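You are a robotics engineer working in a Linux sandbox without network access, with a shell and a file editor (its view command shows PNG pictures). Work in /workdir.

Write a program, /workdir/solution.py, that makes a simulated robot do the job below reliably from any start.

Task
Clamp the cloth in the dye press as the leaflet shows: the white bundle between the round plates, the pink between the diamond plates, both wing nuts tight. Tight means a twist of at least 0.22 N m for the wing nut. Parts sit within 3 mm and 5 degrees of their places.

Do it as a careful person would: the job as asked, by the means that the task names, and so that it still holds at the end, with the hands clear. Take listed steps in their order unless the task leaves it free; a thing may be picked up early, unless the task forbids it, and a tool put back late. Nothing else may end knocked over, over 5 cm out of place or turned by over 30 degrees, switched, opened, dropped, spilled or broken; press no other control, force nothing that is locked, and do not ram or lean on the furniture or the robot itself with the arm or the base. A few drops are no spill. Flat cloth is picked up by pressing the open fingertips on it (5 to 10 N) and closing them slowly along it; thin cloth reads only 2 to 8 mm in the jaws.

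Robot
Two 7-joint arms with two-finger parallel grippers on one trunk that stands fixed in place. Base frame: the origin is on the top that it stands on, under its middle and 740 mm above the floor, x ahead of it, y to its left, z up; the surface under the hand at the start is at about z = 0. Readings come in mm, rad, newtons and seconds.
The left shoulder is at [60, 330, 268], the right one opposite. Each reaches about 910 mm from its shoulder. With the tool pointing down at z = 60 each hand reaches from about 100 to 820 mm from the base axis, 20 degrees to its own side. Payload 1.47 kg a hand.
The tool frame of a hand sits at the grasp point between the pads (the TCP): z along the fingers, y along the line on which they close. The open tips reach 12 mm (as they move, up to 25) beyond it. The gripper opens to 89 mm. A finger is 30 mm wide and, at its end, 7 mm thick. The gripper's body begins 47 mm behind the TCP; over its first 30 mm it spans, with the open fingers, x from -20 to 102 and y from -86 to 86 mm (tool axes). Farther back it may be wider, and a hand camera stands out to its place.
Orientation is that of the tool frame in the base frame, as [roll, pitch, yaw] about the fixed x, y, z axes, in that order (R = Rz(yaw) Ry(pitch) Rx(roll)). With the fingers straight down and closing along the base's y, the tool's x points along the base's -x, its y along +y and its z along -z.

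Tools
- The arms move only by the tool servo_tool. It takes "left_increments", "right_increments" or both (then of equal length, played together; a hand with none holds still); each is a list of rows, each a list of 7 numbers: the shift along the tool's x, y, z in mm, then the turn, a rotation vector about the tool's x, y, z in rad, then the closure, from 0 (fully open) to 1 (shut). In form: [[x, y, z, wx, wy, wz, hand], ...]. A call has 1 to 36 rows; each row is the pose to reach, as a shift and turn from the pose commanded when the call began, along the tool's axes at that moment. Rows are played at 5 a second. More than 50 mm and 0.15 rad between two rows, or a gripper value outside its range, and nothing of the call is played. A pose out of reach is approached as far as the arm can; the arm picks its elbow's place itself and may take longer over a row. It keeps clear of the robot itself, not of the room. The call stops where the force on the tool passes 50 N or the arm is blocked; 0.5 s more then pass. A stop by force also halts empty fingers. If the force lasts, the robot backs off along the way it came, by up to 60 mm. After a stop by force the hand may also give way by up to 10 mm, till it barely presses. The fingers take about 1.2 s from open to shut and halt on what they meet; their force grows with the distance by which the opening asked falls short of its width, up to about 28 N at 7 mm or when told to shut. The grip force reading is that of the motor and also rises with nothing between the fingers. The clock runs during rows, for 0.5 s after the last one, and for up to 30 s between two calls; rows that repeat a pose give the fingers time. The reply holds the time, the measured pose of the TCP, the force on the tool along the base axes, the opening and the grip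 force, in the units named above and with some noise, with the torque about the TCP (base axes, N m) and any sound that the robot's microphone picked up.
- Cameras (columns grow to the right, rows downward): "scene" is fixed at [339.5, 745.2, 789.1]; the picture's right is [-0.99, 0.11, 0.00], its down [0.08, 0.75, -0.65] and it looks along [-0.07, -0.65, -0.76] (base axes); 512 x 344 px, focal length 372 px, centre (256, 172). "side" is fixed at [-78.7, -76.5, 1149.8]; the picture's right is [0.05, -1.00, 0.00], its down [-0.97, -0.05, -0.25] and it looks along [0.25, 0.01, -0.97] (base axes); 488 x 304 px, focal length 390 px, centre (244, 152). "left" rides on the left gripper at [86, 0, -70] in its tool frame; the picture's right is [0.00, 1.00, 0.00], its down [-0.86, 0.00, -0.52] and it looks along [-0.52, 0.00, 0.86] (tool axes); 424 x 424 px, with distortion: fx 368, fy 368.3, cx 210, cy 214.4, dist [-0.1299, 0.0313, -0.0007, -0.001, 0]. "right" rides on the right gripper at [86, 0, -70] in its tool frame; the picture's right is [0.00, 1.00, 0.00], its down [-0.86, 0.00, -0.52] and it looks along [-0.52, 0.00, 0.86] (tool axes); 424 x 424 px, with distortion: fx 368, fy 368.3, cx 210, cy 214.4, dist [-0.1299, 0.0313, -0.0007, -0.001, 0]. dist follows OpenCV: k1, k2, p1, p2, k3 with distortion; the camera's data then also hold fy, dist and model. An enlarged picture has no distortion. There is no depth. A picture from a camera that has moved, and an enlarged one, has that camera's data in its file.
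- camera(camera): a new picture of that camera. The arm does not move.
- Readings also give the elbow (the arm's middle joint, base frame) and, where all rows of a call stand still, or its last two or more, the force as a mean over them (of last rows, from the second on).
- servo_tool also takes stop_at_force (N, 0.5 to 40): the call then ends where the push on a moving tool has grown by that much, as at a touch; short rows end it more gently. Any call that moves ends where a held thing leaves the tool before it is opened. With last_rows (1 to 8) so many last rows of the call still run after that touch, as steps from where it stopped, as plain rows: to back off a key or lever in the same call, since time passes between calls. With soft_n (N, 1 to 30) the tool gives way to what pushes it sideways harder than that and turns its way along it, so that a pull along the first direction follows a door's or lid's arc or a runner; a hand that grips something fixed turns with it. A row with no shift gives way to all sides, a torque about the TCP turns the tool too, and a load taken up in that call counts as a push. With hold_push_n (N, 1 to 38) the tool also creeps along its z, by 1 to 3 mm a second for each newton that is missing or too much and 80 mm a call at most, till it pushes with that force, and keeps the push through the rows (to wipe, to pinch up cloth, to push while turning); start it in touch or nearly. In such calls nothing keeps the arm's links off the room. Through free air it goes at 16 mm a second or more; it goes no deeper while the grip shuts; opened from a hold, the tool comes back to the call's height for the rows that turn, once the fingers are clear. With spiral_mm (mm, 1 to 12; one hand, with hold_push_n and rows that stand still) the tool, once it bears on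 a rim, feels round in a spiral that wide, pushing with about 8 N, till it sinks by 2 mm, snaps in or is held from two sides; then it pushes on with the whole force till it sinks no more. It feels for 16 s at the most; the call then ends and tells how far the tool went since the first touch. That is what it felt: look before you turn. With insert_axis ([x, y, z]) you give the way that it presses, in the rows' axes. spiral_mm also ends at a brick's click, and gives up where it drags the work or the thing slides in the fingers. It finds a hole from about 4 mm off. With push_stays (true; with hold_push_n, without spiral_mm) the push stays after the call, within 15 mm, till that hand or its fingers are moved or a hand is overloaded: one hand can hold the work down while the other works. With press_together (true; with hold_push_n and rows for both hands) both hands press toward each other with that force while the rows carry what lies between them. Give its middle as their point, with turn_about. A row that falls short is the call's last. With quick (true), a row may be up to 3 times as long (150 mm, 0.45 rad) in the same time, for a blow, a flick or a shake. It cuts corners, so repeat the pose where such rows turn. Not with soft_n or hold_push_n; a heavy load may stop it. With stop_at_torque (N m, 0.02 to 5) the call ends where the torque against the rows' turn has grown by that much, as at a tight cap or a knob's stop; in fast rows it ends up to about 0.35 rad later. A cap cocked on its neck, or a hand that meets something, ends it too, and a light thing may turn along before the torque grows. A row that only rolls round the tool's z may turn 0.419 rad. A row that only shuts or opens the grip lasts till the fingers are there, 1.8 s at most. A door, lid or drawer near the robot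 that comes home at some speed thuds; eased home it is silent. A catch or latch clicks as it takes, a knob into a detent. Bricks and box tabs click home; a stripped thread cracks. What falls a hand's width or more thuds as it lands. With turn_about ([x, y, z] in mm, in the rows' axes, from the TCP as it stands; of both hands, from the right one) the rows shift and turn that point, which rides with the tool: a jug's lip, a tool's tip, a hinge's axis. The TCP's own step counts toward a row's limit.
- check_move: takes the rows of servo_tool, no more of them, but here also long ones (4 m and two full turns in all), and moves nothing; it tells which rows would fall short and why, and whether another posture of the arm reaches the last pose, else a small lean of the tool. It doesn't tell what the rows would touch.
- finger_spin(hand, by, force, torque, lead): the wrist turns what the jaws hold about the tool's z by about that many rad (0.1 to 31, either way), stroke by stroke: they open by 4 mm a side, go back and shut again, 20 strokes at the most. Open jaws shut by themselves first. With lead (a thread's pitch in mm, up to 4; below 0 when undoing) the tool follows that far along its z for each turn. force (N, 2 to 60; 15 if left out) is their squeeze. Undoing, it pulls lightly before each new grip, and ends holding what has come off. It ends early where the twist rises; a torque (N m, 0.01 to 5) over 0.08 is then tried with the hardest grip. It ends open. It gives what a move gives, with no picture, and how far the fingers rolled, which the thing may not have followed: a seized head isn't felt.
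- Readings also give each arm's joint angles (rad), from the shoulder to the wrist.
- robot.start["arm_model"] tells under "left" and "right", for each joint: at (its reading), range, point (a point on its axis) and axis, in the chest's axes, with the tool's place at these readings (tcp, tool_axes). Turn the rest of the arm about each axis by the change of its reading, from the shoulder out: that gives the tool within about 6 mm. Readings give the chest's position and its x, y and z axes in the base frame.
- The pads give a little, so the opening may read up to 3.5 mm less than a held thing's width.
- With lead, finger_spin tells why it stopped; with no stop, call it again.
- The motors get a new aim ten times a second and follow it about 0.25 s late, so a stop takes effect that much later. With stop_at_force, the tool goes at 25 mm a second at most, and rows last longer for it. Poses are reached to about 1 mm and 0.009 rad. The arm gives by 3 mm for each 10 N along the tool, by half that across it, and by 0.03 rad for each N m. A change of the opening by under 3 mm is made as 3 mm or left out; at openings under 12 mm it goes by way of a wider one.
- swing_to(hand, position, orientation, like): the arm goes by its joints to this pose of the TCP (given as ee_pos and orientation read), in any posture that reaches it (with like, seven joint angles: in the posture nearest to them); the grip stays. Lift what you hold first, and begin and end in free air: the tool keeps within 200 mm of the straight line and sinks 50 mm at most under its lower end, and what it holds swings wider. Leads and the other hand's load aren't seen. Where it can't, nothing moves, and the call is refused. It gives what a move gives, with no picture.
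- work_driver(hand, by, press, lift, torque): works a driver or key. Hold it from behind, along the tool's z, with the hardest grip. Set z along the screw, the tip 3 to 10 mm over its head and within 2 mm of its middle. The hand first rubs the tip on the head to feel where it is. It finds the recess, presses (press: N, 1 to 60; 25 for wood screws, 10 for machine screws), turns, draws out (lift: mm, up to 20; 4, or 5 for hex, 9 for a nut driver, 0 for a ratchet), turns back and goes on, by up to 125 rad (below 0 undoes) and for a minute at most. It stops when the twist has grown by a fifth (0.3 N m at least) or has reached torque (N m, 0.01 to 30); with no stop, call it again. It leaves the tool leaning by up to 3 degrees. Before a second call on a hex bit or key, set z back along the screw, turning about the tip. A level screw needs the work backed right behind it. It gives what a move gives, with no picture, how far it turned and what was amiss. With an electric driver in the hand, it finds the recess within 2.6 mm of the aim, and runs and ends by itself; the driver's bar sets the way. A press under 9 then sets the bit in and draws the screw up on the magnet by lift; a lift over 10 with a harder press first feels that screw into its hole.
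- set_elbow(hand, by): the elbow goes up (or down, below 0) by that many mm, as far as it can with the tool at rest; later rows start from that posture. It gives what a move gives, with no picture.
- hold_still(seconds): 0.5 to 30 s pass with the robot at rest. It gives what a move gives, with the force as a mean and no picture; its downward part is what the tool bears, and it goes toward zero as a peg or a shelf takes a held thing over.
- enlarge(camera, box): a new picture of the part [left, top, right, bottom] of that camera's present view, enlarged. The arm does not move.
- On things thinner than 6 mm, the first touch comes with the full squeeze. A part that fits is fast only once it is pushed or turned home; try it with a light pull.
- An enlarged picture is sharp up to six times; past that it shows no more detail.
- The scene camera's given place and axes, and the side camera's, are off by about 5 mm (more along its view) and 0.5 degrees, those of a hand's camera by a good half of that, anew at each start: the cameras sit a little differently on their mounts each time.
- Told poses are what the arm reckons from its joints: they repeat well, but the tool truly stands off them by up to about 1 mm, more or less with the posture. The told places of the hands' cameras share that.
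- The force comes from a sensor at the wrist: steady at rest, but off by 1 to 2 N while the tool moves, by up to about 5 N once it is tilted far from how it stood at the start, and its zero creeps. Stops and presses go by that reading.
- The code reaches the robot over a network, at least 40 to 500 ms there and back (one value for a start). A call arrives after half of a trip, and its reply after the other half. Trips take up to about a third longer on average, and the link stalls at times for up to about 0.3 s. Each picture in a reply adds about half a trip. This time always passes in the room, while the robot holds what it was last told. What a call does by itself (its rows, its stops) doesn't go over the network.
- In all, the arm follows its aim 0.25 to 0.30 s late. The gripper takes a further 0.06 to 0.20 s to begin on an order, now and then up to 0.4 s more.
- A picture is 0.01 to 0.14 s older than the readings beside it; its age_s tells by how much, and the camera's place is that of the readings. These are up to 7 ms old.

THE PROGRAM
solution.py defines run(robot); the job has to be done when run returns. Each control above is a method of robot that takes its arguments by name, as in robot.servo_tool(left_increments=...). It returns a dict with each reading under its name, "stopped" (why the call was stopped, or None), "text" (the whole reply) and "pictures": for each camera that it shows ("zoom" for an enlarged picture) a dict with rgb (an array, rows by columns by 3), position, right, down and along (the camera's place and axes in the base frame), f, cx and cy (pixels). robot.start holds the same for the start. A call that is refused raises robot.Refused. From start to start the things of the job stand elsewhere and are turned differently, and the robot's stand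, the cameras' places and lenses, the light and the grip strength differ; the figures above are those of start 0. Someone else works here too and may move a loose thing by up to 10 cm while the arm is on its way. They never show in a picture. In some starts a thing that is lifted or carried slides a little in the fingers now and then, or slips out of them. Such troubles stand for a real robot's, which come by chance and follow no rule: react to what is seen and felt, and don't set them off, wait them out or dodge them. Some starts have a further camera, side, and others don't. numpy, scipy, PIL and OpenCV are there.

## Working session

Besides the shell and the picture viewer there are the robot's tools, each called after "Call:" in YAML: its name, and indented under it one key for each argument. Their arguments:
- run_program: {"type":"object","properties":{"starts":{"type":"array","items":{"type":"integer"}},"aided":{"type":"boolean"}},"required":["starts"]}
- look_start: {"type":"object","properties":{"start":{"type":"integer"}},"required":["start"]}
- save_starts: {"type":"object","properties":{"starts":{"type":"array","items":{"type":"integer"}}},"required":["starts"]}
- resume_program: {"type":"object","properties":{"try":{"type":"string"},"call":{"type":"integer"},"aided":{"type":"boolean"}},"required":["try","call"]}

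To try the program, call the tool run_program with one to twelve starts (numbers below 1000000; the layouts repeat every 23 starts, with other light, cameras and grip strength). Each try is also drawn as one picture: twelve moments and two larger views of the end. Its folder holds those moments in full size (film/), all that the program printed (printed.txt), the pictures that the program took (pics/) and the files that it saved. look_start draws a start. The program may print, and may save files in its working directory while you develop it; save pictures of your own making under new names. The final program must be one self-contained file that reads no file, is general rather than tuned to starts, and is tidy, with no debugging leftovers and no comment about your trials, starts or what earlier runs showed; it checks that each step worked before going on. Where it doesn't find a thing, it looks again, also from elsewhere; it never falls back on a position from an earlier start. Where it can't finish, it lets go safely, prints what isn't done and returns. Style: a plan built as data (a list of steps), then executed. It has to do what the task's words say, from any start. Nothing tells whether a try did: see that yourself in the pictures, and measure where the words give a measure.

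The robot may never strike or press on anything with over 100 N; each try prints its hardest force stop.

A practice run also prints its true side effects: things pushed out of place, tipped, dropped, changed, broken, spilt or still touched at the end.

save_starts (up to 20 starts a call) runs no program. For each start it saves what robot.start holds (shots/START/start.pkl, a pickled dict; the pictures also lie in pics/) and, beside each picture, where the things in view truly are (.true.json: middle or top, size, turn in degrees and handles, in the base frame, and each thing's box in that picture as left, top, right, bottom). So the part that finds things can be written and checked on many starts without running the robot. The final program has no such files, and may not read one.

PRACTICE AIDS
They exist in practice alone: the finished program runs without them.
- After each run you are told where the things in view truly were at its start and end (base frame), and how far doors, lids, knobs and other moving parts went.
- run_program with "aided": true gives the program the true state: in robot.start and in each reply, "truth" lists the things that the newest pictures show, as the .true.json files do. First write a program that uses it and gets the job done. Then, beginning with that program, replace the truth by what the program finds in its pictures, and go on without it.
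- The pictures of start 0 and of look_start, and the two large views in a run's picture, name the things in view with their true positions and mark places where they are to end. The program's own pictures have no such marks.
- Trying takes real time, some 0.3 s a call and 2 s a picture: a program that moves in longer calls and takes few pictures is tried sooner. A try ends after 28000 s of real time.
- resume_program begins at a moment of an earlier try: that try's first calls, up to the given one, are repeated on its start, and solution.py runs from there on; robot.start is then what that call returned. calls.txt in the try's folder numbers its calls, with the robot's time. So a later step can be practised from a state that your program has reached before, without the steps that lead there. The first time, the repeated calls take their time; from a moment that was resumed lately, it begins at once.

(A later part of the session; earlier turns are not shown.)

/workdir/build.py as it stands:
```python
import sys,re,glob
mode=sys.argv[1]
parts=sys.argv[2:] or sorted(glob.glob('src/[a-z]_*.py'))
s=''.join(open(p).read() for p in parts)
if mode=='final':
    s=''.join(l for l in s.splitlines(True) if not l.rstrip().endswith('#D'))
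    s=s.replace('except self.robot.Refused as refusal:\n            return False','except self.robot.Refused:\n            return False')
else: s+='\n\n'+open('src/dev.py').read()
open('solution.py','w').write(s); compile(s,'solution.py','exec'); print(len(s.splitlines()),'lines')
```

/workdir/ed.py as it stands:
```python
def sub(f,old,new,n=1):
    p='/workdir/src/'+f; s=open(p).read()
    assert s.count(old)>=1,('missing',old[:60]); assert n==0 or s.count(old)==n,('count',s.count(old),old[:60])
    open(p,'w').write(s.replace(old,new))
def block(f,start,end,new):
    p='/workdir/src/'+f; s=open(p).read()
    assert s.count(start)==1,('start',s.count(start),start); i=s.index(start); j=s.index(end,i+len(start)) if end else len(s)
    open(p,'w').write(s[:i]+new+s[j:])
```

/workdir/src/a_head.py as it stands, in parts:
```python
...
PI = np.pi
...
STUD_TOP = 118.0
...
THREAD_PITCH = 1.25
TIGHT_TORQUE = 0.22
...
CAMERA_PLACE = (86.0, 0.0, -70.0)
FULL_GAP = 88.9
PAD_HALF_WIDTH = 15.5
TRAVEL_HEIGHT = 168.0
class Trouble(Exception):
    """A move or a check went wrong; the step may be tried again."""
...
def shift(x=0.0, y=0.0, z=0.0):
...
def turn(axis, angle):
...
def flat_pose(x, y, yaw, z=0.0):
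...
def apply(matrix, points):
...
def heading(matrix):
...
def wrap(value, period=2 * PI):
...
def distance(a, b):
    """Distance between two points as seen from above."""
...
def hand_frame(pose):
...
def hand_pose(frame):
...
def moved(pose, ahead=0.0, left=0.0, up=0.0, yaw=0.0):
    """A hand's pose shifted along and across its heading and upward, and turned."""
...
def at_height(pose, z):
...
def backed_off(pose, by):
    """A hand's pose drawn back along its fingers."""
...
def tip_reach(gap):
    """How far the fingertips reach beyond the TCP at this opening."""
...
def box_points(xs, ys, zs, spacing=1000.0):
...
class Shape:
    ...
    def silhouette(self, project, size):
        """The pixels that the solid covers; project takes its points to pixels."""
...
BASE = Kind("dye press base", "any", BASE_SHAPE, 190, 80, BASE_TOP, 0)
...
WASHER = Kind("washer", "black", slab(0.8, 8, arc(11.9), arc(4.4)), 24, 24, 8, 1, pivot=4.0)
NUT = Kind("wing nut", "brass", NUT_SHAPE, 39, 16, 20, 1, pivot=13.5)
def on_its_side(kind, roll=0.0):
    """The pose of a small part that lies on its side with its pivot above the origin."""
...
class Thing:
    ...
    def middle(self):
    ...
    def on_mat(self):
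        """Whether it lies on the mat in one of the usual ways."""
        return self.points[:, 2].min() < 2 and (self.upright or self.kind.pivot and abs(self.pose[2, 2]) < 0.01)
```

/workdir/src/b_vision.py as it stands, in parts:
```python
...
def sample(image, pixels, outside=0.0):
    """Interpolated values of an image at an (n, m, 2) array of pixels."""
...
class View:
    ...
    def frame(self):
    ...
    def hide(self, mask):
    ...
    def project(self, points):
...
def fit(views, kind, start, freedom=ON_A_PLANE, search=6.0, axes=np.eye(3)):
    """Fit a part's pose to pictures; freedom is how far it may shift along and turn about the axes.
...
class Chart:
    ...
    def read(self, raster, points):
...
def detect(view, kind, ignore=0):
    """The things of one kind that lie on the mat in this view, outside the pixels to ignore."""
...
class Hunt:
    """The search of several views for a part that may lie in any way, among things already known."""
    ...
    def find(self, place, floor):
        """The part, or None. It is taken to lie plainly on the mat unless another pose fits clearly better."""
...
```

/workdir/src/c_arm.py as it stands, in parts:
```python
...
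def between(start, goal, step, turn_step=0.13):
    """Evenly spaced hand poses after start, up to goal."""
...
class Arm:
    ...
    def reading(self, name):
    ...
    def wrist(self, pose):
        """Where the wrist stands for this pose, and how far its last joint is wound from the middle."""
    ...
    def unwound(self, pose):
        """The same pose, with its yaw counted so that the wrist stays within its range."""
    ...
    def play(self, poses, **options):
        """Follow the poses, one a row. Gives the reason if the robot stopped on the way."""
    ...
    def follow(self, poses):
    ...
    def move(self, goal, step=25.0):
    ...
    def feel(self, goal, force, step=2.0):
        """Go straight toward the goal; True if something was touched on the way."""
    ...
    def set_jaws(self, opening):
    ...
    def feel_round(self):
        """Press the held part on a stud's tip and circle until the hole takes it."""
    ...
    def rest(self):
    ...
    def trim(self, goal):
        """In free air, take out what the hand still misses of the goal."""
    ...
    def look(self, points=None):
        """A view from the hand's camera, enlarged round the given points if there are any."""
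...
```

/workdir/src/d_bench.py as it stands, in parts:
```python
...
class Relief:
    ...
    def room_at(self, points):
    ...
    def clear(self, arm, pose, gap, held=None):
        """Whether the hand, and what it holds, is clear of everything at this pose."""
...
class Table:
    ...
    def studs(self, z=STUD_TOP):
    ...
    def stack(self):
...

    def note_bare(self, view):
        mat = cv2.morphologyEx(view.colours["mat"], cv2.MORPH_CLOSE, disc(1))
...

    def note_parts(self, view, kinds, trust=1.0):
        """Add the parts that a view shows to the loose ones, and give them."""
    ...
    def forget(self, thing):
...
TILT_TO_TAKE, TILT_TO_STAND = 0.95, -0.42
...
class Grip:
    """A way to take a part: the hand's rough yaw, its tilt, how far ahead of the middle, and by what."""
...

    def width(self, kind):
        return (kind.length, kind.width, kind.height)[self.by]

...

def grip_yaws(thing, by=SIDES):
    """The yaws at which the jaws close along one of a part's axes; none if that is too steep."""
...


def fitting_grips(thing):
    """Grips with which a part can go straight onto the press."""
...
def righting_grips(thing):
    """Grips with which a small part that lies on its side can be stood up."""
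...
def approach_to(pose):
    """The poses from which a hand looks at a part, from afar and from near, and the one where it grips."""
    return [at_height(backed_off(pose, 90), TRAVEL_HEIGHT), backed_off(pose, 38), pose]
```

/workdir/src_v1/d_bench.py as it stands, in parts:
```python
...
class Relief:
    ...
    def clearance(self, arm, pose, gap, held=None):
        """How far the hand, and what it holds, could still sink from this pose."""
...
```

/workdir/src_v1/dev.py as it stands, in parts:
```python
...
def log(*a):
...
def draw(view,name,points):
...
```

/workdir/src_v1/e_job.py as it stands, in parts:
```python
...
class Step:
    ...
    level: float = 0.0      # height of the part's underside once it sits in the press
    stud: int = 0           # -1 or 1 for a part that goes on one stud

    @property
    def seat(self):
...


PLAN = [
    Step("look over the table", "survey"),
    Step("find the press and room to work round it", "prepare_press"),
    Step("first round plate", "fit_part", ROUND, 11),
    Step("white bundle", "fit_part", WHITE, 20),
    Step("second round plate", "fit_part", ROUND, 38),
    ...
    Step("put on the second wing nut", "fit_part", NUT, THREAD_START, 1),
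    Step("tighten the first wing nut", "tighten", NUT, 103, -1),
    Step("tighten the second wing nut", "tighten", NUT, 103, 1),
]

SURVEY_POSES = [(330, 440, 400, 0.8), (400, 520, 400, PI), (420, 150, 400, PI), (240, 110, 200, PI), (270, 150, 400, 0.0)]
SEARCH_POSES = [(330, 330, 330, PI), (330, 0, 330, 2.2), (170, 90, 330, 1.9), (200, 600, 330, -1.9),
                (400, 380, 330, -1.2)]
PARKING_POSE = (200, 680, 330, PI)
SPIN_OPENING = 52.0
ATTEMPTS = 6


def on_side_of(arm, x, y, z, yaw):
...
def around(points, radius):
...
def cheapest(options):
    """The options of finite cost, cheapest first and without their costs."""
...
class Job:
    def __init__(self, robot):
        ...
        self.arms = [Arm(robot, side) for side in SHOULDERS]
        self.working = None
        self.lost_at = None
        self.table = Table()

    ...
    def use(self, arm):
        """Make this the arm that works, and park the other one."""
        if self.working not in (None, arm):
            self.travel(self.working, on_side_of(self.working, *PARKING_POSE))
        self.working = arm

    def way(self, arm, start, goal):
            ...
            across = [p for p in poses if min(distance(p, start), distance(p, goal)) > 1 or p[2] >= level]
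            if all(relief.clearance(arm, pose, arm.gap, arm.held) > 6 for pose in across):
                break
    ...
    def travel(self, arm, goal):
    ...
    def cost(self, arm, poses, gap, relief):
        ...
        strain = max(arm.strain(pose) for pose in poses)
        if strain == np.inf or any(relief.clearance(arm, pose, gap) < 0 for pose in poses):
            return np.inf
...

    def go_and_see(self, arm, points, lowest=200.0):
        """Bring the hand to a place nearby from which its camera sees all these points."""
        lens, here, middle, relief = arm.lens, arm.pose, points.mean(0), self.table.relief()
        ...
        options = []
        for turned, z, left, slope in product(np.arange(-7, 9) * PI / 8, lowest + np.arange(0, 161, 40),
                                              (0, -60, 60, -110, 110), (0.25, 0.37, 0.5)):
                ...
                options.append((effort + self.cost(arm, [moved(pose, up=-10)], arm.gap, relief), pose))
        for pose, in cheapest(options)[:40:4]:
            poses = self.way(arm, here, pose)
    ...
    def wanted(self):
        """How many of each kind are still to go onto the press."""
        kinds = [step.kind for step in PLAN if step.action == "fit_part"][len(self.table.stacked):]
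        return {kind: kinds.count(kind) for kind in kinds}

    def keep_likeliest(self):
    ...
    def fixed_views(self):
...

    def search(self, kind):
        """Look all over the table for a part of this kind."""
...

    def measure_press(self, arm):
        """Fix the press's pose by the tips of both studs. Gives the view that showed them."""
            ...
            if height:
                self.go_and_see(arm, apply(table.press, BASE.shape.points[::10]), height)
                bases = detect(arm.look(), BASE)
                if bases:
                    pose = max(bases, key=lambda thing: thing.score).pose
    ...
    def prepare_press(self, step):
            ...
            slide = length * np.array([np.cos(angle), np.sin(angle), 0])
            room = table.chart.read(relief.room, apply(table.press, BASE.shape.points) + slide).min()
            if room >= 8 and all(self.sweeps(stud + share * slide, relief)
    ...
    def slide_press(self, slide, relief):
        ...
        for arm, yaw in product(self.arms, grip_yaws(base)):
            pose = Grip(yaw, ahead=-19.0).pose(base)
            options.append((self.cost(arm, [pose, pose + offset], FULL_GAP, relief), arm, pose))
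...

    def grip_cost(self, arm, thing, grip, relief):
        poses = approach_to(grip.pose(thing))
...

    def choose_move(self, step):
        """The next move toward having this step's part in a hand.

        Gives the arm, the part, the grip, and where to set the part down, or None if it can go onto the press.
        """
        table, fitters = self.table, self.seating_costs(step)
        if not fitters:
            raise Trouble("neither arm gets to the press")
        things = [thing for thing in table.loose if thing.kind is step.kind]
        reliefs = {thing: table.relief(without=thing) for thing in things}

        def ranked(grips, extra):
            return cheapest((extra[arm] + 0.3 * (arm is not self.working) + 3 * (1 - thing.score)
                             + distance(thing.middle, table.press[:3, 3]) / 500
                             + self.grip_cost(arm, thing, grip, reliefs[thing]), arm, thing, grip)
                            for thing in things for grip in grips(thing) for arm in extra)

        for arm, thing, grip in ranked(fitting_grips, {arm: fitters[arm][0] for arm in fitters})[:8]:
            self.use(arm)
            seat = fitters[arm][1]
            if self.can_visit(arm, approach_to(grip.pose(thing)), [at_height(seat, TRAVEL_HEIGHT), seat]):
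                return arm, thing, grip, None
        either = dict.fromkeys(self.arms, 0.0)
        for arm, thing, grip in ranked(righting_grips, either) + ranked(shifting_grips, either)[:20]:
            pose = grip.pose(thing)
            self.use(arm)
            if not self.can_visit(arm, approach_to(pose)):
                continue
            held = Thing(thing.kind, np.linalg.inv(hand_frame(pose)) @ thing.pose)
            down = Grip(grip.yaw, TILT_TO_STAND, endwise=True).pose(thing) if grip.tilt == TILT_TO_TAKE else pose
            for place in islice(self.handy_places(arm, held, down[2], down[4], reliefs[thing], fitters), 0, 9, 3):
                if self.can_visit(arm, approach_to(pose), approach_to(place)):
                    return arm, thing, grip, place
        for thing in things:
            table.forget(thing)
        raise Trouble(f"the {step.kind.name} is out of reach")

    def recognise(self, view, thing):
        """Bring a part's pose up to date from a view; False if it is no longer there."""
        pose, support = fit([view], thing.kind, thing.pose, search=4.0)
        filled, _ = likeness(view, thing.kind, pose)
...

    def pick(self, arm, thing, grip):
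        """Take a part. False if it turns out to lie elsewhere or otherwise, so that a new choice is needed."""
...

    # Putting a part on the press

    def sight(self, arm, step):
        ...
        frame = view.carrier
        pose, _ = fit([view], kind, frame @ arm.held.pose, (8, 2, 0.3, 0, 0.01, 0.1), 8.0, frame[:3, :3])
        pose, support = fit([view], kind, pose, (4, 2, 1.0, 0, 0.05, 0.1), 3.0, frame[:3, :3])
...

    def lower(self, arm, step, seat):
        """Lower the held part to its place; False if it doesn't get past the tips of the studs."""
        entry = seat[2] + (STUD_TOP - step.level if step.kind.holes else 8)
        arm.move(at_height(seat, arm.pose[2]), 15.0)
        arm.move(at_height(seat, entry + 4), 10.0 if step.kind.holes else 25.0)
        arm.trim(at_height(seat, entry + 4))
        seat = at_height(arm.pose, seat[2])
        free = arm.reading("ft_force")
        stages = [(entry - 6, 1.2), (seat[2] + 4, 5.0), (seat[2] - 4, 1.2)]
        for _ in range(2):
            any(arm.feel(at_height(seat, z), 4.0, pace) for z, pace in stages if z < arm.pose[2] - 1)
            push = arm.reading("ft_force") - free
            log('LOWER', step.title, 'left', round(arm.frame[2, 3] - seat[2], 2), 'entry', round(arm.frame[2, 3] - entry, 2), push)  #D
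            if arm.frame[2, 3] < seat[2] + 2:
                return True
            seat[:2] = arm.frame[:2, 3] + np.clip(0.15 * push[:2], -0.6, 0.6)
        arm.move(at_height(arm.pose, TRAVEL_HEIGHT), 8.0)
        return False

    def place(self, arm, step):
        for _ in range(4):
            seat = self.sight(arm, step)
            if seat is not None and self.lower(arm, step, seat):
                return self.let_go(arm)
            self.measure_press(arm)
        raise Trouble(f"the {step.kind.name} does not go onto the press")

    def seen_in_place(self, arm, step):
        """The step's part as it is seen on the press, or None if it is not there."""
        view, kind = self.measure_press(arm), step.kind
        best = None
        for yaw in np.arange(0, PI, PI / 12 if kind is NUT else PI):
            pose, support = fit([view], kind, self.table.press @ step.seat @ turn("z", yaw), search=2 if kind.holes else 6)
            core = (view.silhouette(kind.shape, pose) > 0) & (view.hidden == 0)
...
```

```bash
cd /workdir && python3 - <<'EOF'
from ed import *
block('d_bench.py','    def width(self, kind):','def grip_yaws','''    def section(self, thing):
        """The yaw of the hand, and the part's points between the pads, ahead and to the left of its middle."""
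        yaw = self.yaw
        if thing.kind is not WASHER or abs(thing.pose[2, 2]) < 0.7:
            yaw += wrap(grip_yaws(thing, self.by)[0] - yaw, PI)
        points = apply(turn("z", -yaw) @ shift(*-thing.middle[:2]), thing.points)
        return yaw, points[abs(points[:, 0] - self.ahead) < PAD_HALF_WIDTH + 5]

    def width(self, thing):
        return float(np.ptp(self.section(thing)[1][:, 1]))

    def opening(self, thing):
        return min(self.width(thing) + 13, FULL_GAP)

    def pose(self, thing):
        kind, (yaw, points) = thing.kind, self.section(thing)
        pivot = (kind.pivot - kind.height / 2) * thing.pose[:2, 2] @ [np.cos(yaw), np.sin(yaw)] if kind.pivot else 0.0
        heights = points[abs(points[:, 0] - self.ahead) < (20 if kind.pivot else 4), 2]
        z = max(heights.min(), heights.max() - 30, 0.0) + (1.5 if kind.holes else 4.0) + self.rise
        past_corner = 2 / np.tan(2 * self.tilt) if self.tilt else 0.0
        lowest = moved(np.array([*thing.middle[:2], z, yaw, self.tilt]), ahead=self.ahead + pivot + past_corner,
                       left=(points[:, 1].min() + points[:, 1].max()) / 2)
        corner = shift(-np.sign(self.tilt) * PAD_HALF_WIDTH, 0, tip_reach(min(np.ptp(points[:, 1]), FULL_GAP)))
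        return hand_pose(hand_frame(lowest) @ np.linalg.inv(corner))


''')
sub('a_head.py','''abs(self.pose[2, 2]) < 0.01)
''','''abs(self.pose[2, 2]) < 0.01)

    def settled(self):
        """How it is likely to lie once it is let go on the mat."""
        stays = self.kind.pivot and abs(self.pose[2, 2]) < 0.05
        x, y, z = self.pose[:3, 0]
        pose = flat_pose(0, 0, np.arctan2(y, x))
        if stays:
            pose = flat_pose(0, 0, np.arctan2(self.pose[0, 2], -self.pose[1, 2])) @ on_its_side(self.kind)
        return Thing(self.kind, shift(*(self.middle - Thing(self.kind, pose).middle)[:2]) @ pose)
''')
sub('a_head.py','''        stays = self.kind.pivot and abs(self.pose[2, 2]) < 0.05
        x, y, z = self.pose[:3, 0]
        pose = flat_pose(0, 0, np.arctan2(y, x))
        if stays:
            pose = flat_pose(0, 0, np.arctan2(self.pose[0, 2], -self.pose[1, 2])) @ on_its_side(self.kind)
''','''        pose = turn("z", heading(self.pose))
        if self.kind.pivot and abs(self.pose[2, 2]) < 0.05:
            pose = turn("z", np.arctan2(self.pose[0, 2], -self.pose[1, 2])) @ on_its_side(self.kind)
''')
f='e_job.py'
sub(f,'''    Step("tighten the first wing nut", "tighten", NUT, 103, -1),
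    Step("tighten the second wing nut", "tighten", NUT, 103, 1),
''','''    Step("run the first wing nut down", "screw", NUT, 103.5, -1),
    Step("tighten the second wing nut", "screw", NUT, 103, 1, TIGHT_TORQUE),
    Step("tighten the first wing nut", "screw", NUT, 103, -1, TIGHT_TORQUE),
    Step("check the second wing nut", "screw", NUT, 103, 1, TIGHT_TORQUE),
    Step("move the hands clear", "park"),
''')
sub(f,'''    stud: int = 0           # -1 or 1 for a part that goes on one stud
''','''    stud: int = 0           # -1 or 1 for a part that goes on one stud
    torque: float = 0.0
''')
sub(f,'''        self.working = None
        self.lost_at = None
''','''        self.arms[0].other, self.arms[1].other = self.arms[::-1]
        self.working = None
        self.done = set()
        self.mishap = None      # where something went wrong, until that has been put right
''')
sub(f,'''            self.travel(self.working, on_side_of(self.working, *PARKING_POSE))
        self.working = arm
''','''            self.park()
        self.working = arm

    def park(self, step=None):
        self.travel(self.working, on_side_of(self.working, *PARKING_POSE))
''')
sub(f,'all(relief.clearance(arm, pose, arm.gap, arm.held) > 6 for','all(relief.clear(arm, moved(pose, up=-6), arm.gap, arm.held) for')
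sub(f,'any(relief.clearance(arm, pose, gap) < 0 for pose in poses)','not all(relief.clear(arm, pose, gap) for pose in poses)')
sub(f,'''    def go_and_see(self, arm, points, lowest=200.0):
        """Bring the hand to a place nearby from which its camera sees all these points."""''','''    def go_and_see(self, arm, points, lowest=200.0, yaw=None):
        """Bring the hand to a place from which its camera sees all these points, with about the given yaw."""''')
block(f,'        for turned, z, left, slope in product(','        for pose, in cheapest(options)[:40:4]','''        first = here[3] if yaw is None else yaw
        for turned, z, left, slope in product(np.arange(-7, 9) * PI / 8, lowest + np.arange(0, 161, 40),
                                              (0, -60, 60, -110, 110), (0.25, 0.37, 0.5)):
            pose = moved(np.array([*middle[:2], z, first + turned, 0.0]), left=left,
                         ahead=CAMERA_PLACE[0] - slope * (z - CAMERA_PLACE[2] - middle[2]))
            pixels = lens.project(apply(np.linalg.inv(hand_frame(pose)), points))
            if not sample(blind, pixels[None], outside=1).any():
                effort = z / 100 + abs(left) / 100 + self.cost(arm, [moved(pose, up=-10)], arm.gap, relief)
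                if yaw is None:
                    options.append((effort + abs(arm.unwound(pose)[3] - here[3]) + distance(pose, here) / 300, pose))
                else:
                    options.append((effort + 3 * abs(turned) - slope, pose))
''')
sub(f,'''        kinds = [step.kind for step in PLAN if step.action == "fit_part"][len(self.table.stacked):]
        return {kind: kinds.count(kind) for kind in kinds}
''','''        kinds = [step.kind for step in PLAN if step.action == "fit_part" and step not in self.table.stacked]
        return {kind: kinds.count(kind) for kind in kinds}

    def missing(self, kind):
        return sum(thing.kind is kind for thing in self.table.loose) < self.wanted().get(kind, 0)
''')
block(f,'    def search(self','    def measure_press','''    def look_round(self, kind, place):
        """Look from several sides for a part that may lie in any way near this place. True if it is found."""
        table, arm, views = self.table, self.working, []
        points = np.r_[place[:2], 0] + box_points((-55, 55), (-55, 55), (0, 0))
        yaws = heading(table.press) + np.arange(4) * PI / 2
        for yaw in sorted(yaws, key=lambda yaw: arm.wrist(np.array([*place[:2], 250, yaw, 0]))[1]):
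            self.go_and_see(arm, points, 250.0, yaw)
            views.append(arm.look())
        relief = table.relief()
        thing = Hunt(views, kind, table.things()).find(place, relief.height_at)
        pickle.dump(dict(views=[v.n for v in views], kind=kind.name, known=[(t.kind.name, t.pose) for t in table.things()], place=place, heights=relief.heights), open('hunt%03d.pkl' % views[0].n, 'wb'))  #D
        if thing:
            table.loose.append(thing)
        return thing is not None

    def search(self, kind):
        """Look all over the table for the missing parts of this kind."""
        for views, trust in ((self.tour(SURVEY_POSES[::-1]), 0.95), (self.tour(SEARCH_POSES), 0.95),
                             (self.fixed_views(), 0.8)):
            for view in views:
                self.table.note_parts(view, [kind], trust)
                if not self.missing(kind):
                    return

''')
sub(f,'''                self.go_and_see(arm, apply(table.press, BASE.shape.points[::10]), height)
                bases = detect(arm.look(), BASE)
''','''                self.go_and_see(arm, table.studs(0.0), height)
                view = arm.look()
                if arm.held:
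                    view.hide(view.silhouette(arm.held.kind.shape, arm.frame @ arm.held.pose))
                bases = detect(view, BASE)
''')
sub(f,'table.chart.read(relief.room, apply(table.press, BASE.shape.points) + slide).min()','relief.room_at(apply(table.press, BASE.shape.points) + slide).min()')
sub(f,'pose = Grip(yaw, ahead=-19.0).pose(base)','pose = moved(np.array([*base.middle[:2], tip_reach(BASE.width) + 4, yaw, 0.0]), ahead=-19.0)')
block(f,'    def grip_cost(','    def choose_move','''    def grip_cost(self, arm, thing, grip, relief, spare=0.0):
        far, near, pose = approach_to(grip.pose(thing))
        awkward = 2 * abs(grip.tilt) + abs(grip.ahead) / 60 + grip.rise / 5 + abs(arm.wrist(far)[1]) / 10
        awkward += 2 * abs(thing.pose[2, grip.by]) * (thing.kind is not WASHER)
        return awkward + self.cost(arm, [pose, near, (near + far) / 2, far], grip.opening(thing) + spare, relief)

    def handy_places(self, arm, held, tilt, relief, fitters=()):
        """Poses of the hand that set a held part down in the open, where one of the fitters can go on with it."""
        spots = box_points((120, 460), (-480, 480), (0, 0), 20)
        spots = spots[relief.room_at(spots) > held.kind.width / 2 + 12]
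        costs = np.linalg.norm(spots - self.table.press[:3, 3], axis=1) / 6 - np.minimum(relief.room_at(spots), 80)
        costs += abs(np.linalg.norm(spots[:, :2] - arm.shoulder[:2], axis=1) - 350) / 4
        gap = min(np.ptp(held.points[:, 1]) + 13, FULL_GAP)
        for spot in spots[np.argsort(costs)][:150]:
            options = []
            for yaw in np.arange(0, 2 * PI, PI / 6):
                hanging = Thing(held.kind, hand_frame([0, 0, 0, yaw, tilt]) @ held.pose)
                pose = np.array([*(spot - hanging.middle)[:2], -hanging.points[:, 2].min(), yaw, tilt])
                after = Thing(held.kind, hand_frame(pose) @ held.pose).settled()
                if relief.room_at(after.points).min() < 12:
                    continue
                cost = self.cost(arm, approach_to(moved(pose, up=2)), gap, relief)
                if cost < 1 and fitters:
                    takers = product(fitters, fitting_grips(after)[::3 if after.kind is WASHER else 1])
                    cost += min(self.grip_cost(taker, after, grip, relief, 8.0) - 2 * abs(grip.tilt)
                                for taker, grip in [*takers, *product(self.arms, righting_grips(after))])
                if cost < 1.3:
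                    options.append((cost + abs(arm.wrist(pose)[1]) / 5, pose))
            yield from (pose for pose, in cheapest(options)[:1])

''')
block(f,'    def choose_move','    def recognise','''    def choose_move(self, step):
        """The next move toward having this step's part in a hand; what lies across other things goes first.

        Gives the arm, the part, the grip, and where to set the part down, or None if it can go onto the press.
        """
        table, fitters = self.table, self.seating_costs(step)
        if not fitters:
            raise Trouble("neither arm gets to the press")
        strays = sorted((thing for thing in table.loose if not thing.on_mat), key=lambda thing: thing.kind is step.kind)
        things = strays[:1] or [thing for thing in table.loose if thing.kind is step.kind]
        reliefs = {thing: table.relief(without=thing) for thing in things}

        def ranked(grips, extra):
            return cheapest((extra[arm] + 0.3 * (arm is not self.working) + 3 * (1 - thing.score)
                             + distance(thing.middle, table.press[:3, 3]) / 500
                             + self.grip_cost(arm, thing, grip, reliefs[thing]), arm, thing, grip)
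                            for thing in things for grip in grips(thing) for arm in extra)

        direct = ranked(fitting_grips, {arm: fitters[arm][0] for arm in fitters}) if things[0].kind is step.kind else []
        for arm, thing, grip in direct[:8]:
            self.use(arm)
            seat = fitters[arm][1]
            if self.can_visit(arm, approach_to(grip.pose(thing)), [at_height(seat, TRAVEL_HEIGHT), seat]):
                return arm, thing, grip, None
        either = dict.fromkeys(self.arms, 0.0)
        for arm, thing, grip in ranked(righting_grips, either) + ranked(shifting_grips, either)[:20]:
            pose = grip.pose(thing)
            self.use(arm)
            if not self.can_visit(arm, approach_to(pose)):
                continue
            held = Thing(thing.kind, np.linalg.inv(hand_frame(pose)) @ thing.pose)
            tilt = TILT_TO_STAND if grip.tilt == TILT_TO_TAKE else grip.tilt
            for place in islice(self.handy_places(arm, held, tilt, reliefs[thing], fitters), 0, 9, 3):
                if self.can_visit(arm, approach_to(pose), approach_to(place)):
                    return arm, thing, grip, place
        for thing in things:
            table.forget(thing)
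        raise Trouble(f"the {things[0].kind.name} is out of reach")

''')
block(f,'    def pick(self','    # Putting a part','''    def close_in(self, arm, thing, grip):
        """Look at a part from afar and from near. Gives it as it is seen, or None if a new choice is needed."""
        table, kind = self.table, thing.kind
        view = arm.look()
        seen = table.note_parts(view, self.wanted())
        same = [other for other in seen if other.kind is kind and distance(other.middle, thing.middle) < 12]
        if same:
            if same[0].pose[:3, 2] @ thing.pose[:3, 2] < 0.95:
                return None
            if abs(wrap(grip.pose(same[0])[3] - grip.pose(thing)[3])) > 0.3:
                return None
            thing = same[0]
            table.forget(thing)
        if same or self.recognise(view, thing):
            arm.move(approach_to(grip.pose(thing))[1], 35.0)
            if self.recognise(arm.look(around(thing.middle, 22) if kind.pivot else None), thing):
                return thing
        if self.missing(kind):
            self.look_round(kind, thing.middle)
        return None

    def pick(self, arm, thing, grip):
        """Take a part. False if it turns out to lie elsewhere or otherwise."""
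        kind = thing.kind
        log('PICK', arm.side, kind.name, np.round(thing.middle), grip)  #D
        arm.opening = grip.opening(thing)
        self.travel(arm, approach_to(grip.pose(thing))[0])
        self.table.forget(thing)
        if thing.on_mat:
            thing = self.close_in(arm, thing, grip)
            if thing is None:
                return False
            arm.move(backed_off(grip.pose(thing), 26))
        far, near, pose = approach_to(grip.pose(thing))
        if arm.feel(pose, 5.0, 5.0) and arm.frame[2, 3] > pose[2] + 3:
            raise Trouble(f"the fingers met something above the {kind.name}")
        arm.set_jaws(0.0 if kind.holes or not thing.upright else kind.width - 9)
        arm.rest()
        log('gripped', arm.gap, round(grip.width(thing), 1), arm.reading('finger_force'), arm.reading('ft_force'))  #D
        if not arm.opening + 2 < arm.gap < grip.width(thing) + 8:
            raise Trouble(f"the fingers missed the {kind.name}")
        arm.held = Thing(kind, np.linalg.inv(arm.frame) @ thing.pose)
        arm.held.pose[1, 3] -= arm.held.middle[1]
        if thing.on_mat:
            arm.move(near, 13.0)
            arm.move(far, 30.0)
        elif arm.feel(moved(far, up=max(pose[2] - 90, 0) + 20), 8.0, 5.0):
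            arm.held = None
            raise Trouble(f"the {kind.name} is caught")
        return True

    def withdraw(self, arm):
        """Draw the hand straight back to where it can travel."""
        far, near, here = approach_to(arm.pose)
        if here[2] < TRAVEL_HEIGHT - 1:
            arm.follow(between(here, near, 13.0) + between(near, far, 35.0) * int(far[2] > near[2]))

    def let_go(self, arm):
        arm.held = None
        arm.set_jaws(max(arm.gap + 12, arm.opening) if arm.gap > arm.opening + 2 else arm.opening)

    def set_down(self, arm, place):
        log('SETDOWN', np.round(place, 2))  #D
        far, near, _ = approach_to(place)
        self.travel(arm, far)
        arm.move(moved(place, up=near[2] - place[2]), 30.0)
        if not (arm.feel(moved(place, up=4), 3.0, 5.0) or arm.feel(moved(place, up=-6), 2.5, 1.2)):
            arm.feel(moved(place, up=-60), 2.5, 2.0)
        thing = Thing(arm.held.kind, arm.frame @ arm.held.pose)
        self.table.loose.append(thing.settled())
        self.let_go(arm)
        if not thing.kind.pivot and abs(thing.pose[2, 1]) > 0.8:
            self.tip_over(arm, thing)
        self.withdraw(arm)

    def tip_over(self, arm, thing):
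        """Nudge a part that stands on its edge between the open fingers, so that it lies down."""
        arm.move(at_height(arm.pose, max(arm.pose[2], 0.75 * thing.kind.width + tip_reach(arm.gap))))
        arm.feel(moved(arm.pose, left=arm.gap / 2 + thing.kind.height + 4), 6.0)

    def fetch(self, step):
        """Get this step's part into a hand that can put it in its place. Gives the arm."""
        for _ in range(12):
            self.keep_likeliest()
            if not any(thing.kind is step.kind for thing in self.table.loose):
                self.search(step.kind)
            if not any(thing.kind is step.kind for thing in self.table.loose):
                raise Trouble(f"no {step.kind.name} is to be seen")
            arm, thing, grip, place = self.choose_move(step)
            if self.pick(arm, thing, grip):
                if place is None:
                    return arm
                self.set_down(arm, place)
        raise Trouble(f"the {step.kind.name} could not be taken")

''')
block(f,'        pose, _ = fit([view], kind, frame @ arm.held.pose','        _h = ','''        along = 0.01 if kind.pivot else 5.0
        pose, _ = fit([view], kind, frame @ arm.held.pose, (along, 2, 5, 0, 0.01, 0.1), 8.0, frame[:3, :3])
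        pose, support = fit([view], kind, pose, (along, 2, 5, 0, 0.05 * (kind is not WASHER), 0.1), 3.0, frame[:3, :3])
''')
block(f,'    def lower(self','    def seen_in_place','''    def lower(self, arm, step, seat):
        """Lower the held part to its place; False if it doesn't get there."""
        kind = step.kind
        entry = seat[2] + (STUD_TOP - step.level if kind.holes else 8)
        arm.move(at_height(seat, arm.pose[2]), 15.0)
        arm.move(at_height(seat, entry + 4), 10.0 if kind.holes else 25.0)
        arm.trim(at_height(seat, entry + 4))
        seat = at_height(arm.pose, seat[2])
        if kind.holes and arm.feel(at_height(seat, entry - 6), 4.0, 1.2) and kind.pivot and arm.frame[2, 3] > entry - 3:
            log('BLOCKED', round(arm.frame[2, 3] - entry, 2))  #D
            arm.feel_round()
            seat = at_height(arm.pose, seat[2])
        for _ in range(2):
            if kind.holes and arm.frame[2, 3] > entry - 3:
                break
            any(arm.feel(moved(seat, up=z), 4.0, pace) for z, pace in ((4, 5.0), (-5, 1.2)) if seat[2] + z < arm.pose[2] - 1)
            log('LOWER', step.title, 'left', round(arm.frame[2, 3] - seat[2], 2), 'entry', round(arm.frame[2, 3] - entry, 2))  #D
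            if kind.pivot or arm.frame[2, 3] < seat[2] + 3:
                return True
        log('NOT IN', round(arm.frame[2, 3] - entry, 2))  #D
        arm.move(at_height(arm.pose, TRAVEL_HEIGHT), 8.0)
        return False

    def place(self, arm, step):
        for ahead, yaw in SEATING_TRIES:
            seat = self.sight(arm, step)
            if seat is not None and self.lower(arm, step, moved(seat, ahead=ahead, yaw=yaw)):
                self.let_go(arm)
                return self.withdraw(arm)
            self.measure_press(arm)
        raise Trouble(f"the {step.kind.name} does not go onto the press")

''')
sub(f,'SPIN_OPENING = 52.0','SEATING_TRIES = [(0, 0), (0, 0), (0.8, 0), (-0.8, 0), (0, 0.012), (0, -0.012)]\nSPIN_OPENING = 52.0')
block(f,'    def seen_in_place',None,'''    def seen_on_press(self, view, step):
        """The step's part as it is seen at its level on the press, with a pose relative to the press, or None."""
        kind, press, best = step.kind, self.table.press, None
        for yaw in np.arange(0, PI, PI / 12 if kind is NUT else PI):
            pose, support = fit([view], kind, press @ step.seat @ turn("z", yaw), search=2 if kind.holes else 6)
            core = (view.silhouette(kind.shape, pose) > 0) & (view.hidden == 0)
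            score = support + view.colours[kind.colour][core].sum() / max(core.sum(), 1)
            if best is None or score > best.score:
                best = Thing(kind, np.linalg.inv(press) @ pose, score)
        _o = np.linalg.inv(step.seat) @ best.pose; log('INPLACE', step.title, np.round(_o[:3, 3], 2), round(np.degrees(wrap(heading(_o), PI)), 1), round(best.score, 2)); draw(view, 'placed', apply(press, best.points))  #D
        return best if best.score > 1.2 else None

    def sits_well(self, part, step):
        near = distance(part.middle, step.seat[:3, 3]) < (3.0 if step.kind.holes else 1.8)
        return near and (step.kind.holes == 1 or abs(wrap(heading(part.pose), PI)) < 0.045)

    def inspect(self, step):
        """Look whether the step's part sits in its place, and bring the stack up to date."""
        table = self.table
        table.stacked.pop(step, None)
        self.done.discard(step)
        part = self.seen_on_press(self.measure_press(self.working), step)
        if part and self.sits_well(part, step):
            table.stacked[step] = part
            self.done.add(step)
        elif part and not step.kind.holes:
            table.loose.append(Thing(step.kind, table.press @ part.pose))
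        return step in self.done

    def fit_part(self, step):
        self.place(self.fetch(step), step)
        if not self.inspect(step):
            raise Trouble(f"the {step.kind.name} does not sit in its place")

    # Tightening

    def screw(self, step):
        table = self.table
        nut = next(part for fitted, part in table.stacked.items() if fitted.kind is NUT and fitted.stud == step.stud)
        stud = apply(table.press @ step.seat, [0, 0, 0])
        arm, yaw, stroke = self.sweeps(stud, table.relief(press=False))[0]
        self.use(arm)
        arm.opening = SPIN_OPENING
        self.measure_press(arm)
        stud = apply(table.press @ step.seat, [0, 0, 0])
        start = arm.unwound(np.array([*stud[:2], nut.pose[2, 3] + tip_reach(16) + 2, yaw, 0.0]))
        behind = (start[3] - heading(table.press @ nut.pose)) % stroke
        self.travel(arm, at_height(moved(start, yaw=-behind), TRAVEL_HEIGHT))
        arm.feel(moved(start, yaw=-behind), 4.0, 5.0)
        arm.trim(moved(start, yaw=-behind))
        start[:2] = arm.pose[:2]
        for count in range(30):
            arm.set_jaws(0.0)
            arm.move(moved(arm.pose, up=-0.9))
            before = arm.pose[3]
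            stop = arm.play(between(arm.pose, moved(start, up=-0.9, yaw=-stroke), 1.0, 0.27), stop_at_torque=0.1)
            if stop and step.torque:
                for _ in range(40):
                    arm.rest()
                    log('TORQUE', count, round(hand_pose(arm.frame)[3], 3), arm.reading('moment'), arm.reading('ft_force'), arm.gap, [(k, v) for k, v in arm.reply.items() if 'sound' in k or 'mean' in k])  #D
                    if abs(arm.reading("moment")[2]) > 0.36:
                        break
                    arm.play([moved(arm.pose, yaw=-0.04)])
            turned = arm.pose[3] - before
            nut.pose = nut.pose @ flat_pose(0, 0, turned, THREAD_PITCH * turned / (2 * PI))
            log('STROKE', count, round(nut.pose[2, 3], 2), arm.reading('moment'), arm.reading('ft_force'), arm.gap, stop)  #D
            arm.set_jaws(SPIN_OPENING)
            if stop or (not step.torque and nut.pose[2, 3] < step.level + 0.6):
                break
            arm.follow(between(arm.pose, moved(start, up=-0.9), 1.0, 0.4))
            start[2] = max(nut.pose[2, 3], step.level) + tip_reach(16) + 2
            arm.move(start)
        self.withdraw(arm)

    # Running the plan

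    def free_the_hand(self):
        """Put down what the working hand holds, and draw it back."""
        arm = self.working
        if not arm.held:
            self.let_go(arm)
        self.withdraw(arm)
        if arm.held:
            for place in islice(self.handy_places(arm, arm.held, arm.pose[4], self.table.relief()), 0, 30, 3):
                if self.can_visit(arm, approach_to(place)):
                    return self.set_down(arm, place)
            raise Trouble(f"there is no place to put the {arm.held.kind.name} down")

    def take_stock(self, step):
        """After a mishap, find out what has become of the step's part and of a bundle on top of the stack."""
        self.free_the_hand()
        if step.action == "fit_part" and not self.inspect(step):
            steps = [top for top in list(self.table.stacked)[-1:] if not top.kind.holes]
            for kind in (step.kind, *self.wanted()):
                if kind in (step.kind, self.working.last_held) and self.missing(kind):
                    any(self.look_round(kind, place) for place in (self.mishap, self.table.press[:3, 3]))
            self.unsure = steps
        self.mishap = None

    def carry_out(self, plan):
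        """Do the steps in their order, trying each several times. Gives the steps that are left undone."""
        failures = dict.fromkeys(plan, 0)
        while (left := [step for step in plan if step not in self.done]) and failures[left[0]] < ATTEMPTS:
            step = left[0]
            try:
                log('STEP', step.title, self.mishap, max(a.reply['clock'] for a in self.arms), round(time.process_time()), time.strftime('%X'))  #D
                if self.mishap is not None:
                    self.take_stock(step)
                else:
                    getattr(self, step.action)(step)
                    self.done.add(step)
            except (Trouble, self.robot.Refused) as trouble:
                log('TROUBLE', trouble)  #D
                print(f"{step.title}: {trouble}")
                failures[step] += 1
                if self.working and self.mishap is None:
                    self.mishap = self.working.frame[:3, 3]
        return left


def run(robot):
    job = Job(robot)
    left = job.carry_out(PLAN)
    if left:
        print("Not done: " + "; ".join(step.title for step in left))
''')
sub('d_bench.py','return [at_height(backed_off(pose, 90), TRAVEL_HEIGHT), backed_off(pose, 38), pose]','''far = backed_off(pose, min(90, (TRAVEL_HEIGHT - pose[2]) / np.cos(pose[4])))
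    return [at_height(far, TRAVEL_HEIGHT), backed_off(pose, 38), pose]''')
EOF
```

```text
(no output)
```

```bash
cd /workdir && python3 - <<'EOF'
from ed import *
f='e_job.py'
block('d_bench.py','    far = backed_off(pose, min(90',None,'''    rise = max(TRAVEL_HEIGHT - pose[2], 0.0)
    return [at_height(backed_off(pose, min(90, rise)), pose[2] + rise), backed_off(pose, min(38, rise)), pose]


''')
sub(f,'between(near, far, 35.0) * int(far[2] > near[2]))','between(near, far, 35.0))')
sub(f,'''                self.let_go(arm)
                return
''','''                self.let_go(arm)
                return self.withdraw(arm)
''')
sub(f,'''        self.mishap = None      # where something went wrong, until that has been put right
''','''        self.mishaps = []       # places where something went wrong, until that has been looked into
''')
sub(f,'''    def missing(self, kind):
        return sum(thing.kind is kind for thing in self.table.loose) < self.wanted().get(kind, 0)
''','''    def missing(self):
        """The kinds of which fewer are known to lie about than are wanted."""
        return [kind for kind, count in self.wanted().items() if len(self.table.of_kind(kind)) < count]
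''')
sub('d_bench.py','''    def note_bare(''','''    def of_kind(self, kind):
        return [thing for thing in self.loose if thing.kind is kind]

    def note_bare(''')
sub(f,'if not self.missing(kind):','if kind not in self.missing():')
sub(f,'''        if self.missing(kind):
            self.look_round(kind, thing.middle)''','''        if kind in self.missing():
            self.look_round(thing.middle)''')
sub(f,'''    def look_round(self, kind, place):
        """Look from several sides for a part that may lie in any way near this place. True if it is found."""''','''    def look_round(self, place):
        """Look from several sides for missing parts, which may lie in any way near this place."""''')
block(f,'''        thing = Hunt(views''','    def search(','''        for kind in self.missing():
            pickle.dump(dict(views=[v.n for v in views], kind=kind.name, known=[(t.kind.name, t.pose) for t in table.things()], place=place, heights=relief.heights), open('hunt%03d.pkl' % views[0].n, 'wb'))  #D
            thing = Hunt(views, kind, table.things()).find(place, relief.height_at)
            if thing:
                table.loose.append(thing)

''')
block(f,'    def choose_move','    def recognise','''    def ranked_grips(self, things, grips, arm_costs):
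        """Ways to take one of the things, best first: the arm, the thing and the grip."""
        options = []
        for thing in things:
            relief = self.table.relief(without=thing)
            doubt = 3 * (1 - thing.score) + distance(thing.middle, self.table.press[:3, 3]) / 500
            options += [(doubt + cost + 0.3 * (arm is not self.working) + self.grip_cost(arm, thing, grip, relief),
                         arm, thing, grip) for grip in grips(thing) for arm, cost in arm_costs.items()]
        return cheapest(options)

    def direct_grip(self, things, fitters):
        """An arm, a thing and a grip with which it can go straight onto the press, or None."""
        for arm, thing, grip in self.ranked_grips(things, fitting_grips, {arm: fitters[arm][0] for arm in fitters})[:8]:
            self.use(arm)
            if self.can_visit(arm, approach_to(grip.pose(thing)), approach_to(fitters[arm][1])):
                return arm, thing, grip
        return None

    def relay(self, things, fitters=()):
        """Move one of the things to an open place where it is handier, and stand it up if it lies on its side."""
        either = dict.fromkeys(self.arms, 0.0)
        for arm, thing, grip in (self.ranked_grips(things, righting_grips, either)
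                                 + self.ranked_grips(things, shifting_grips, either)[:20]):
            pose = grip.pose(thing)
            self.use(arm)
            if not self.can_visit(arm, approach_to(pose)):
                continue
            held = Thing(thing.kind, np.linalg.inv(hand_frame(pose)) @ thing.pose)
            tilt = TILT_TO_STAND if grip.tilt == TILT_TO_TAKE else grip.tilt
            for place in islice(self.handy_places(arm, held, tilt, self.table.relief(without=thing), fitters), 0, 9, 3):
                if self.can_visit(arm, approach_to(pose), approach_to(place)):
                    if self.pick(arm, thing, grip):
                        self.set_down(arm, place)
                    return
        for thing in things:
            self.table.forget(thing)
        raise Trouble(f"the {things[0].kind.name} is out of reach")

''')
block(f,'''        for _ in range(12):
            self.keep_likeliest()''','''        raise Trouble(f"the {step.kind.name} could not''','''        for _ in range(12):
            self.keep_likeliest()
            if not self.table.of_kind(step.kind):
                self.search(step.kind)
            things, fitters = self.table.of_kind(step.kind), self.seating_costs(step)
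            if not things:
                raise Trouble(f"no {step.kind.name} is to be seen")
            if not fitters:
                raise Trouble("neither arm gets to the press")
            choice = self.direct_grip(things, fitters)
            if choice is None:
                self.relay(things, fitters)
            elif self.pick(*choice):
                return choice[0]
''')
sub(f,'''    def fit_part(self, step):
''','''    def fit_part(self, step):
        for thing in [thing for thing in self.table.loose if not thing.on_mat and not fitting_grips(thing)]:
            self.relay([thing])
        if step in self.table.stacked and self.inspect(step):
            return
''')
block(f,'    def take_stock','    def carry_out','''    def take_stock(self, step):
        """After a mishap, find what is missing. A bundle on top of the stack has to be checked again."""
        self.free_the_hand()
        if step.action == "fit_part" and (step in self.table.stacked or not self.inspect(step)):
            self.done -= {top for top in list(self.table.stacked)[-1:] if not top.kind.holes}
            visited = []
            for place in self.mishaps[::-1] + [self.table.press[:3, 3]]:
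                if self.missing() and all(distance(place, other) > 90 for other in visited):
                    self.look_round(place)
                    visited.append(place)
        self.mishaps = []

''')
sub(f,'if self.mishap is not None:','if self.mishaps:')
sub(f,"step.title, self.mishap,","step.title, len(self.mishaps),")
block(f,'''                if self.working and self.mishap is None:''',None,'''                if self.working:
                    self.mishaps.append(self.working.frame[:3, 3])
        return left

    def give_up(self):
        for action in (self.free_the_hand, self.park) if self.working else ():
            try:
                action()
            except (Trouble, self.robot.Refused) as trouble:
                print(f"giving up: {trouble}")


def run(robot):
    job = Job(robot)
    left = job.carry_out(PLAN)
    if left:
        job.give_up()
        print("Not done: " + "; ".join(step.title for step in left))
''')
sub(f,'ATTEMPTS = 6','ATTEMPTS = 6\nATTEMPTS = 3  #D')
EOF
python3 build.py dev && python3 -m pyflakes solution.py 2>&1 | head
```

```text
1828 lines
python3.13: No module named pyflakes
```

Call:
run_program:
  starts: [12,20,4]

```text
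start 12: the program ran to its end; ended at 1772 s after 1225 calls; force stops 0; side effects: none; picture: runs/013_start12/film.png
truly, at the start (base frame, mm): dye press base middle [211.0, -13.0, 59.0], turned -75.0 degrees; round plate middle [214.0, 189.0, 5.0], turned -91.0 degrees; white cloth bundle middle [353.0, 354.0, 9.0], turned 104.0 degrees; round plate middle [334.0, 205.0, 5.0], turned -104.0 degrees; diamond plate middle [189.0, -221.0, 5.0], turned -119.0 degrees; pink cloth bundle middle [376.0, -397.0, 9.0], turned -125.0 degrees; diamond plate middle [330.0, -209.0, 5.0], turned -100.0 degrees; clamp bar middle [377.0, 18.0, 6.0], turned -92.0 degrees; thick washer middle [51.0, 137.0, 4.0], turned 173.0 degrees; thick washer middle [82.0, -35.0, 4.0], turned 44.0 degrees; wing nut middle [314.0, 18.0, 10.0], turned 19.0 degrees; wing nut middle [316.0, -50.0, 10.0], turned 20.0 degrees; leaflet middle [564.0, 89.0, 133.0], turned -104.0 degrees; sealed dye tub middle [515.0, 380.0, 42.0], turned -101.0 degrees; sealed dye tub middle [515.0, -380.0, 42.0], turned -74.0 degrees
truly, at the end (base frame, mm): dye press base middle [211.0, -13.0, 59.0], turned -75.0 degrees; round plate middle [211.0, -14.0, 42.0], turned -75.0 degrees; white cloth bundle middle [212.0, -15.0, 29.0], turned 105.0 degrees; round plate middle [212.0, -14.0, 15.0], turned -75.0 degrees; diamond plate middle [211.0, -14.0, 78.0], turned 105.0 degrees; pink cloth bundle middle [212.0, -11.0, 65.0], turned -75.0 degrees; diamond plate middle [211.0, -14.0, 51.0], turned -75.0 degrees; clamp bar middle [212.0, -13.0, 89.0], turned -76.0 degrees; thick washer middle [228.0, -79.0, 99.0], turned 87.0 degrees; thick washer middle [82.0, -35.0, 4.0], turned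 44.0 degrees; wing nut middle [314.0, 18.0, 10.0], turned 19.0 degrees; wing nut middle [316.0, -50.0, 10.0], turned 20.0 degrees; sealed dye tub middle [355.0, 550.0, 42.0], turned -110.0 degrees; sealed dye tub middle [355.0, -550.0, 42.0], turned -83.0 degrees
first round plate: the round plate slipped out of the fingers
second washer: the washer could not be taken
second washer: the washer could not be taken
second washer: the washer could not be taken
Not done: second washer; put on the first wing nut; put on the second wing nut; run the first wing nut down; tighten the second wing nut; tighten the first wing nut; check the second wing nut; move the hands clear

start 20: the program ran to its end; ended at 793 s after 577 calls; force stops 0; side effects: none; picture: runs/013_start20/film.png
truly, at the start (base frame, mm): dye press base middle [189.0, 87.0, 59.0], turned -99.0 degrees; round plate middle [204.0, 304.0, 5.0], turned -80.0 degrees; white cloth bundle middle [304.0, 476.0, 9.0], turned 80.0 degrees; round plate middle [337.0, 296.0, 5.0], turned -98.0 degrees; diamond plate middle [89.0, -117.0, 5.0], turned -99.0 degrees; pink cloth bundle middle [344.0, -207.0, 9.0], turned -120.0 degrees; diamond plate middle [245.0, -127.0, 5.0], turned -85.0 degrees; clamp bar middle [374.0, 85.0, 6.0], turned -84.0 degrees; thick washer middle [388.0, -51.0, 4.0], turned -27.0 degrees; thick washer middle [446.0, 153.0, 4.0], turned -99.0 degrees; wing nut middle [298.0, 168.0, 10.0], turned -30.0 degrees; wing nut middle [315.0, -39.0, 10.0], turned 0.0 degrees; leaflet middle [587.0, 122.0, 133.0], turned -94.0 degrees; sealed dye tub middle [515.0, -280.0, 42.0], turned -74.0 degrees; sealed dye tub middle [515.0, 480.0, 42.0], turned -101.0 degrees
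truly, at the end (base frame, mm): dye press base middle [189.0, 87.0, 59.0], turned -99.0 degrees; round plate middle [190.0, 88.0, 42.0], turned -99.0 degrees; white cloth bundle middle [189.0, 86.0, 29.0], turned -100.0 degrees; round plate middle [189.0, 87.0, 15.0], turned 80.0 degrees; diamond plate middle [189.0, 88.0, 78.0], turned 80.0 degrees; pink cloth bundle middle [189.0, 89.0, 65.0], turned -100.0 degrees; diamond plate middle [188.0, 88.0, 51.0], turned -100.0 degrees; clamp bar middle [188.0, 87.0, 89.0], turned -100.0 degrees; thick washer middle [177.0, 20.0, 99.0], turned -62.0 degrees; thick washer middle [177.0, 20.0, 107.0], turned -122.0 degrees; wing nut middle [298.0, 168.0, 10.0], turned -30.0 degrees; wing nut middle [315.0, -39.0, 10.0], turned 0.0 degrees; sealed dye tub middle [355.0, 650.0, 42.0], turned -110.0 degrees; sealed dye tub middle [355.0, -450.0, 42.0], turned -83.0 degrees
white bundle: the white bundle slipped out of the fingers
first washer: the washer does not sit in its place
first washer: the washer does not sit in its place
first washer: the fingers missed the washer
Not done: first washer; second washer; put on the first wing nut; put on the second wing nut; run the first wing nut down; tighten the second wing nut; tighten the first wing nut; check the second wing nut; move the hands clear

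start 4: the program ran to its end; ended at 1861 s after 1157 calls; force stops 0; side effects: none; picture: runs/013_start4/film.png
truly, at the start (base frame, mm): dye press base middle [173.0, -23.0, 59.0], turned -146.0 degrees; round plate middle [204.0, 212.0, 5.0], turned -89.0 degrees; white cloth bundle middle [294.0, 321.0, 9.0], turned 178.0 degrees; round plate middle [354.0, 189.0, 5.0], turned -70.0 degrees; diamond plate middle [202.0, -237.0, 5.0], turned -104.0 degrees; pink cloth bundle middle [242.0, -395.0, 9.0], turned 134.0 degrees; diamond plate middle [307.0, -234.0, 5.0], turned -100.0 degrees; clamp bar middle [369.0, 6.0, 6.0], turned -92.0 degrees; thick washer middle [350.0, -119.0, 4.0], turned 74.0 degrees; thick washer middle [85.0, 130.0, 4.0], turned -155.0 degrees; wing nut middle [310.0, 14.0, 8.0], turned 158.0 degrees; wing nut middle [310.0, -72.0, 10.0], turned 3.0 degrees; leaflet middle [566.0, 51.0, 133.0], turned -104.0 degrees; sealed dye tub middle [515.0, 380.0, 42.0], turned -101.0 degrees; sealed dye tub middle [515.0, -380.0, 42.0], turned -74.0 degrees
truly, at the end (base frame, mm): dye press base middle [173.0, -23.0, 59.0], turned -146.0 degrees; round plate middle [173.0, -22.0, 15.0], turned -146.0 degrees; white cloth bundle middle [172.0, -23.0, 29.0], turned 34.0 degrees; round plate middle [174.0, -22.0, 42.0], turned -146.0 degrees; diamond plate middle [173.0, -23.0, 51.0], turned -146.0 degrees; pink cloth bundle middle [173.0, -22.0, 65.0], turned -147.0 degrees; diamond plate middle [173.0, -22.0, 78.0], turned -146.0 degrees; clamp bar middle [173.0, -22.0, 89.0], turned -146.0 degrees; thick washer middle [230.0, 15.0, 99.0], turned 90.0 degrees; thick washer middle [116.0, -60.0, 99.0], turned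 -146.0 degrees; wing nut middle [310.0, 14.0, 8.0], turned 158.0 degrees; wing nut middle [310.0, -72.0, 10.0], turned 3.0 degrees; sealed dye tub middle [355.0, -550.0, 42.0], turned -83.0 degrees; sealed dye tub middle [355.0, 550.0, 42.0], turned -110.0 degrees; wound wool ball middle [335.0, 970.0, 32.0], turned 60.0 degrees
put on the first wing nut: the wing nut could not be taken
put on the first wing nut: the wing nut could not be taken
put on the first wing nut: the wing nut could not be taken
Not done: put on the first wing nut; put on the second wing nut; run the first wing nut down; tighten the second wing nut; tighten the first wing nut; check the second wing nut; move the hands clear
```

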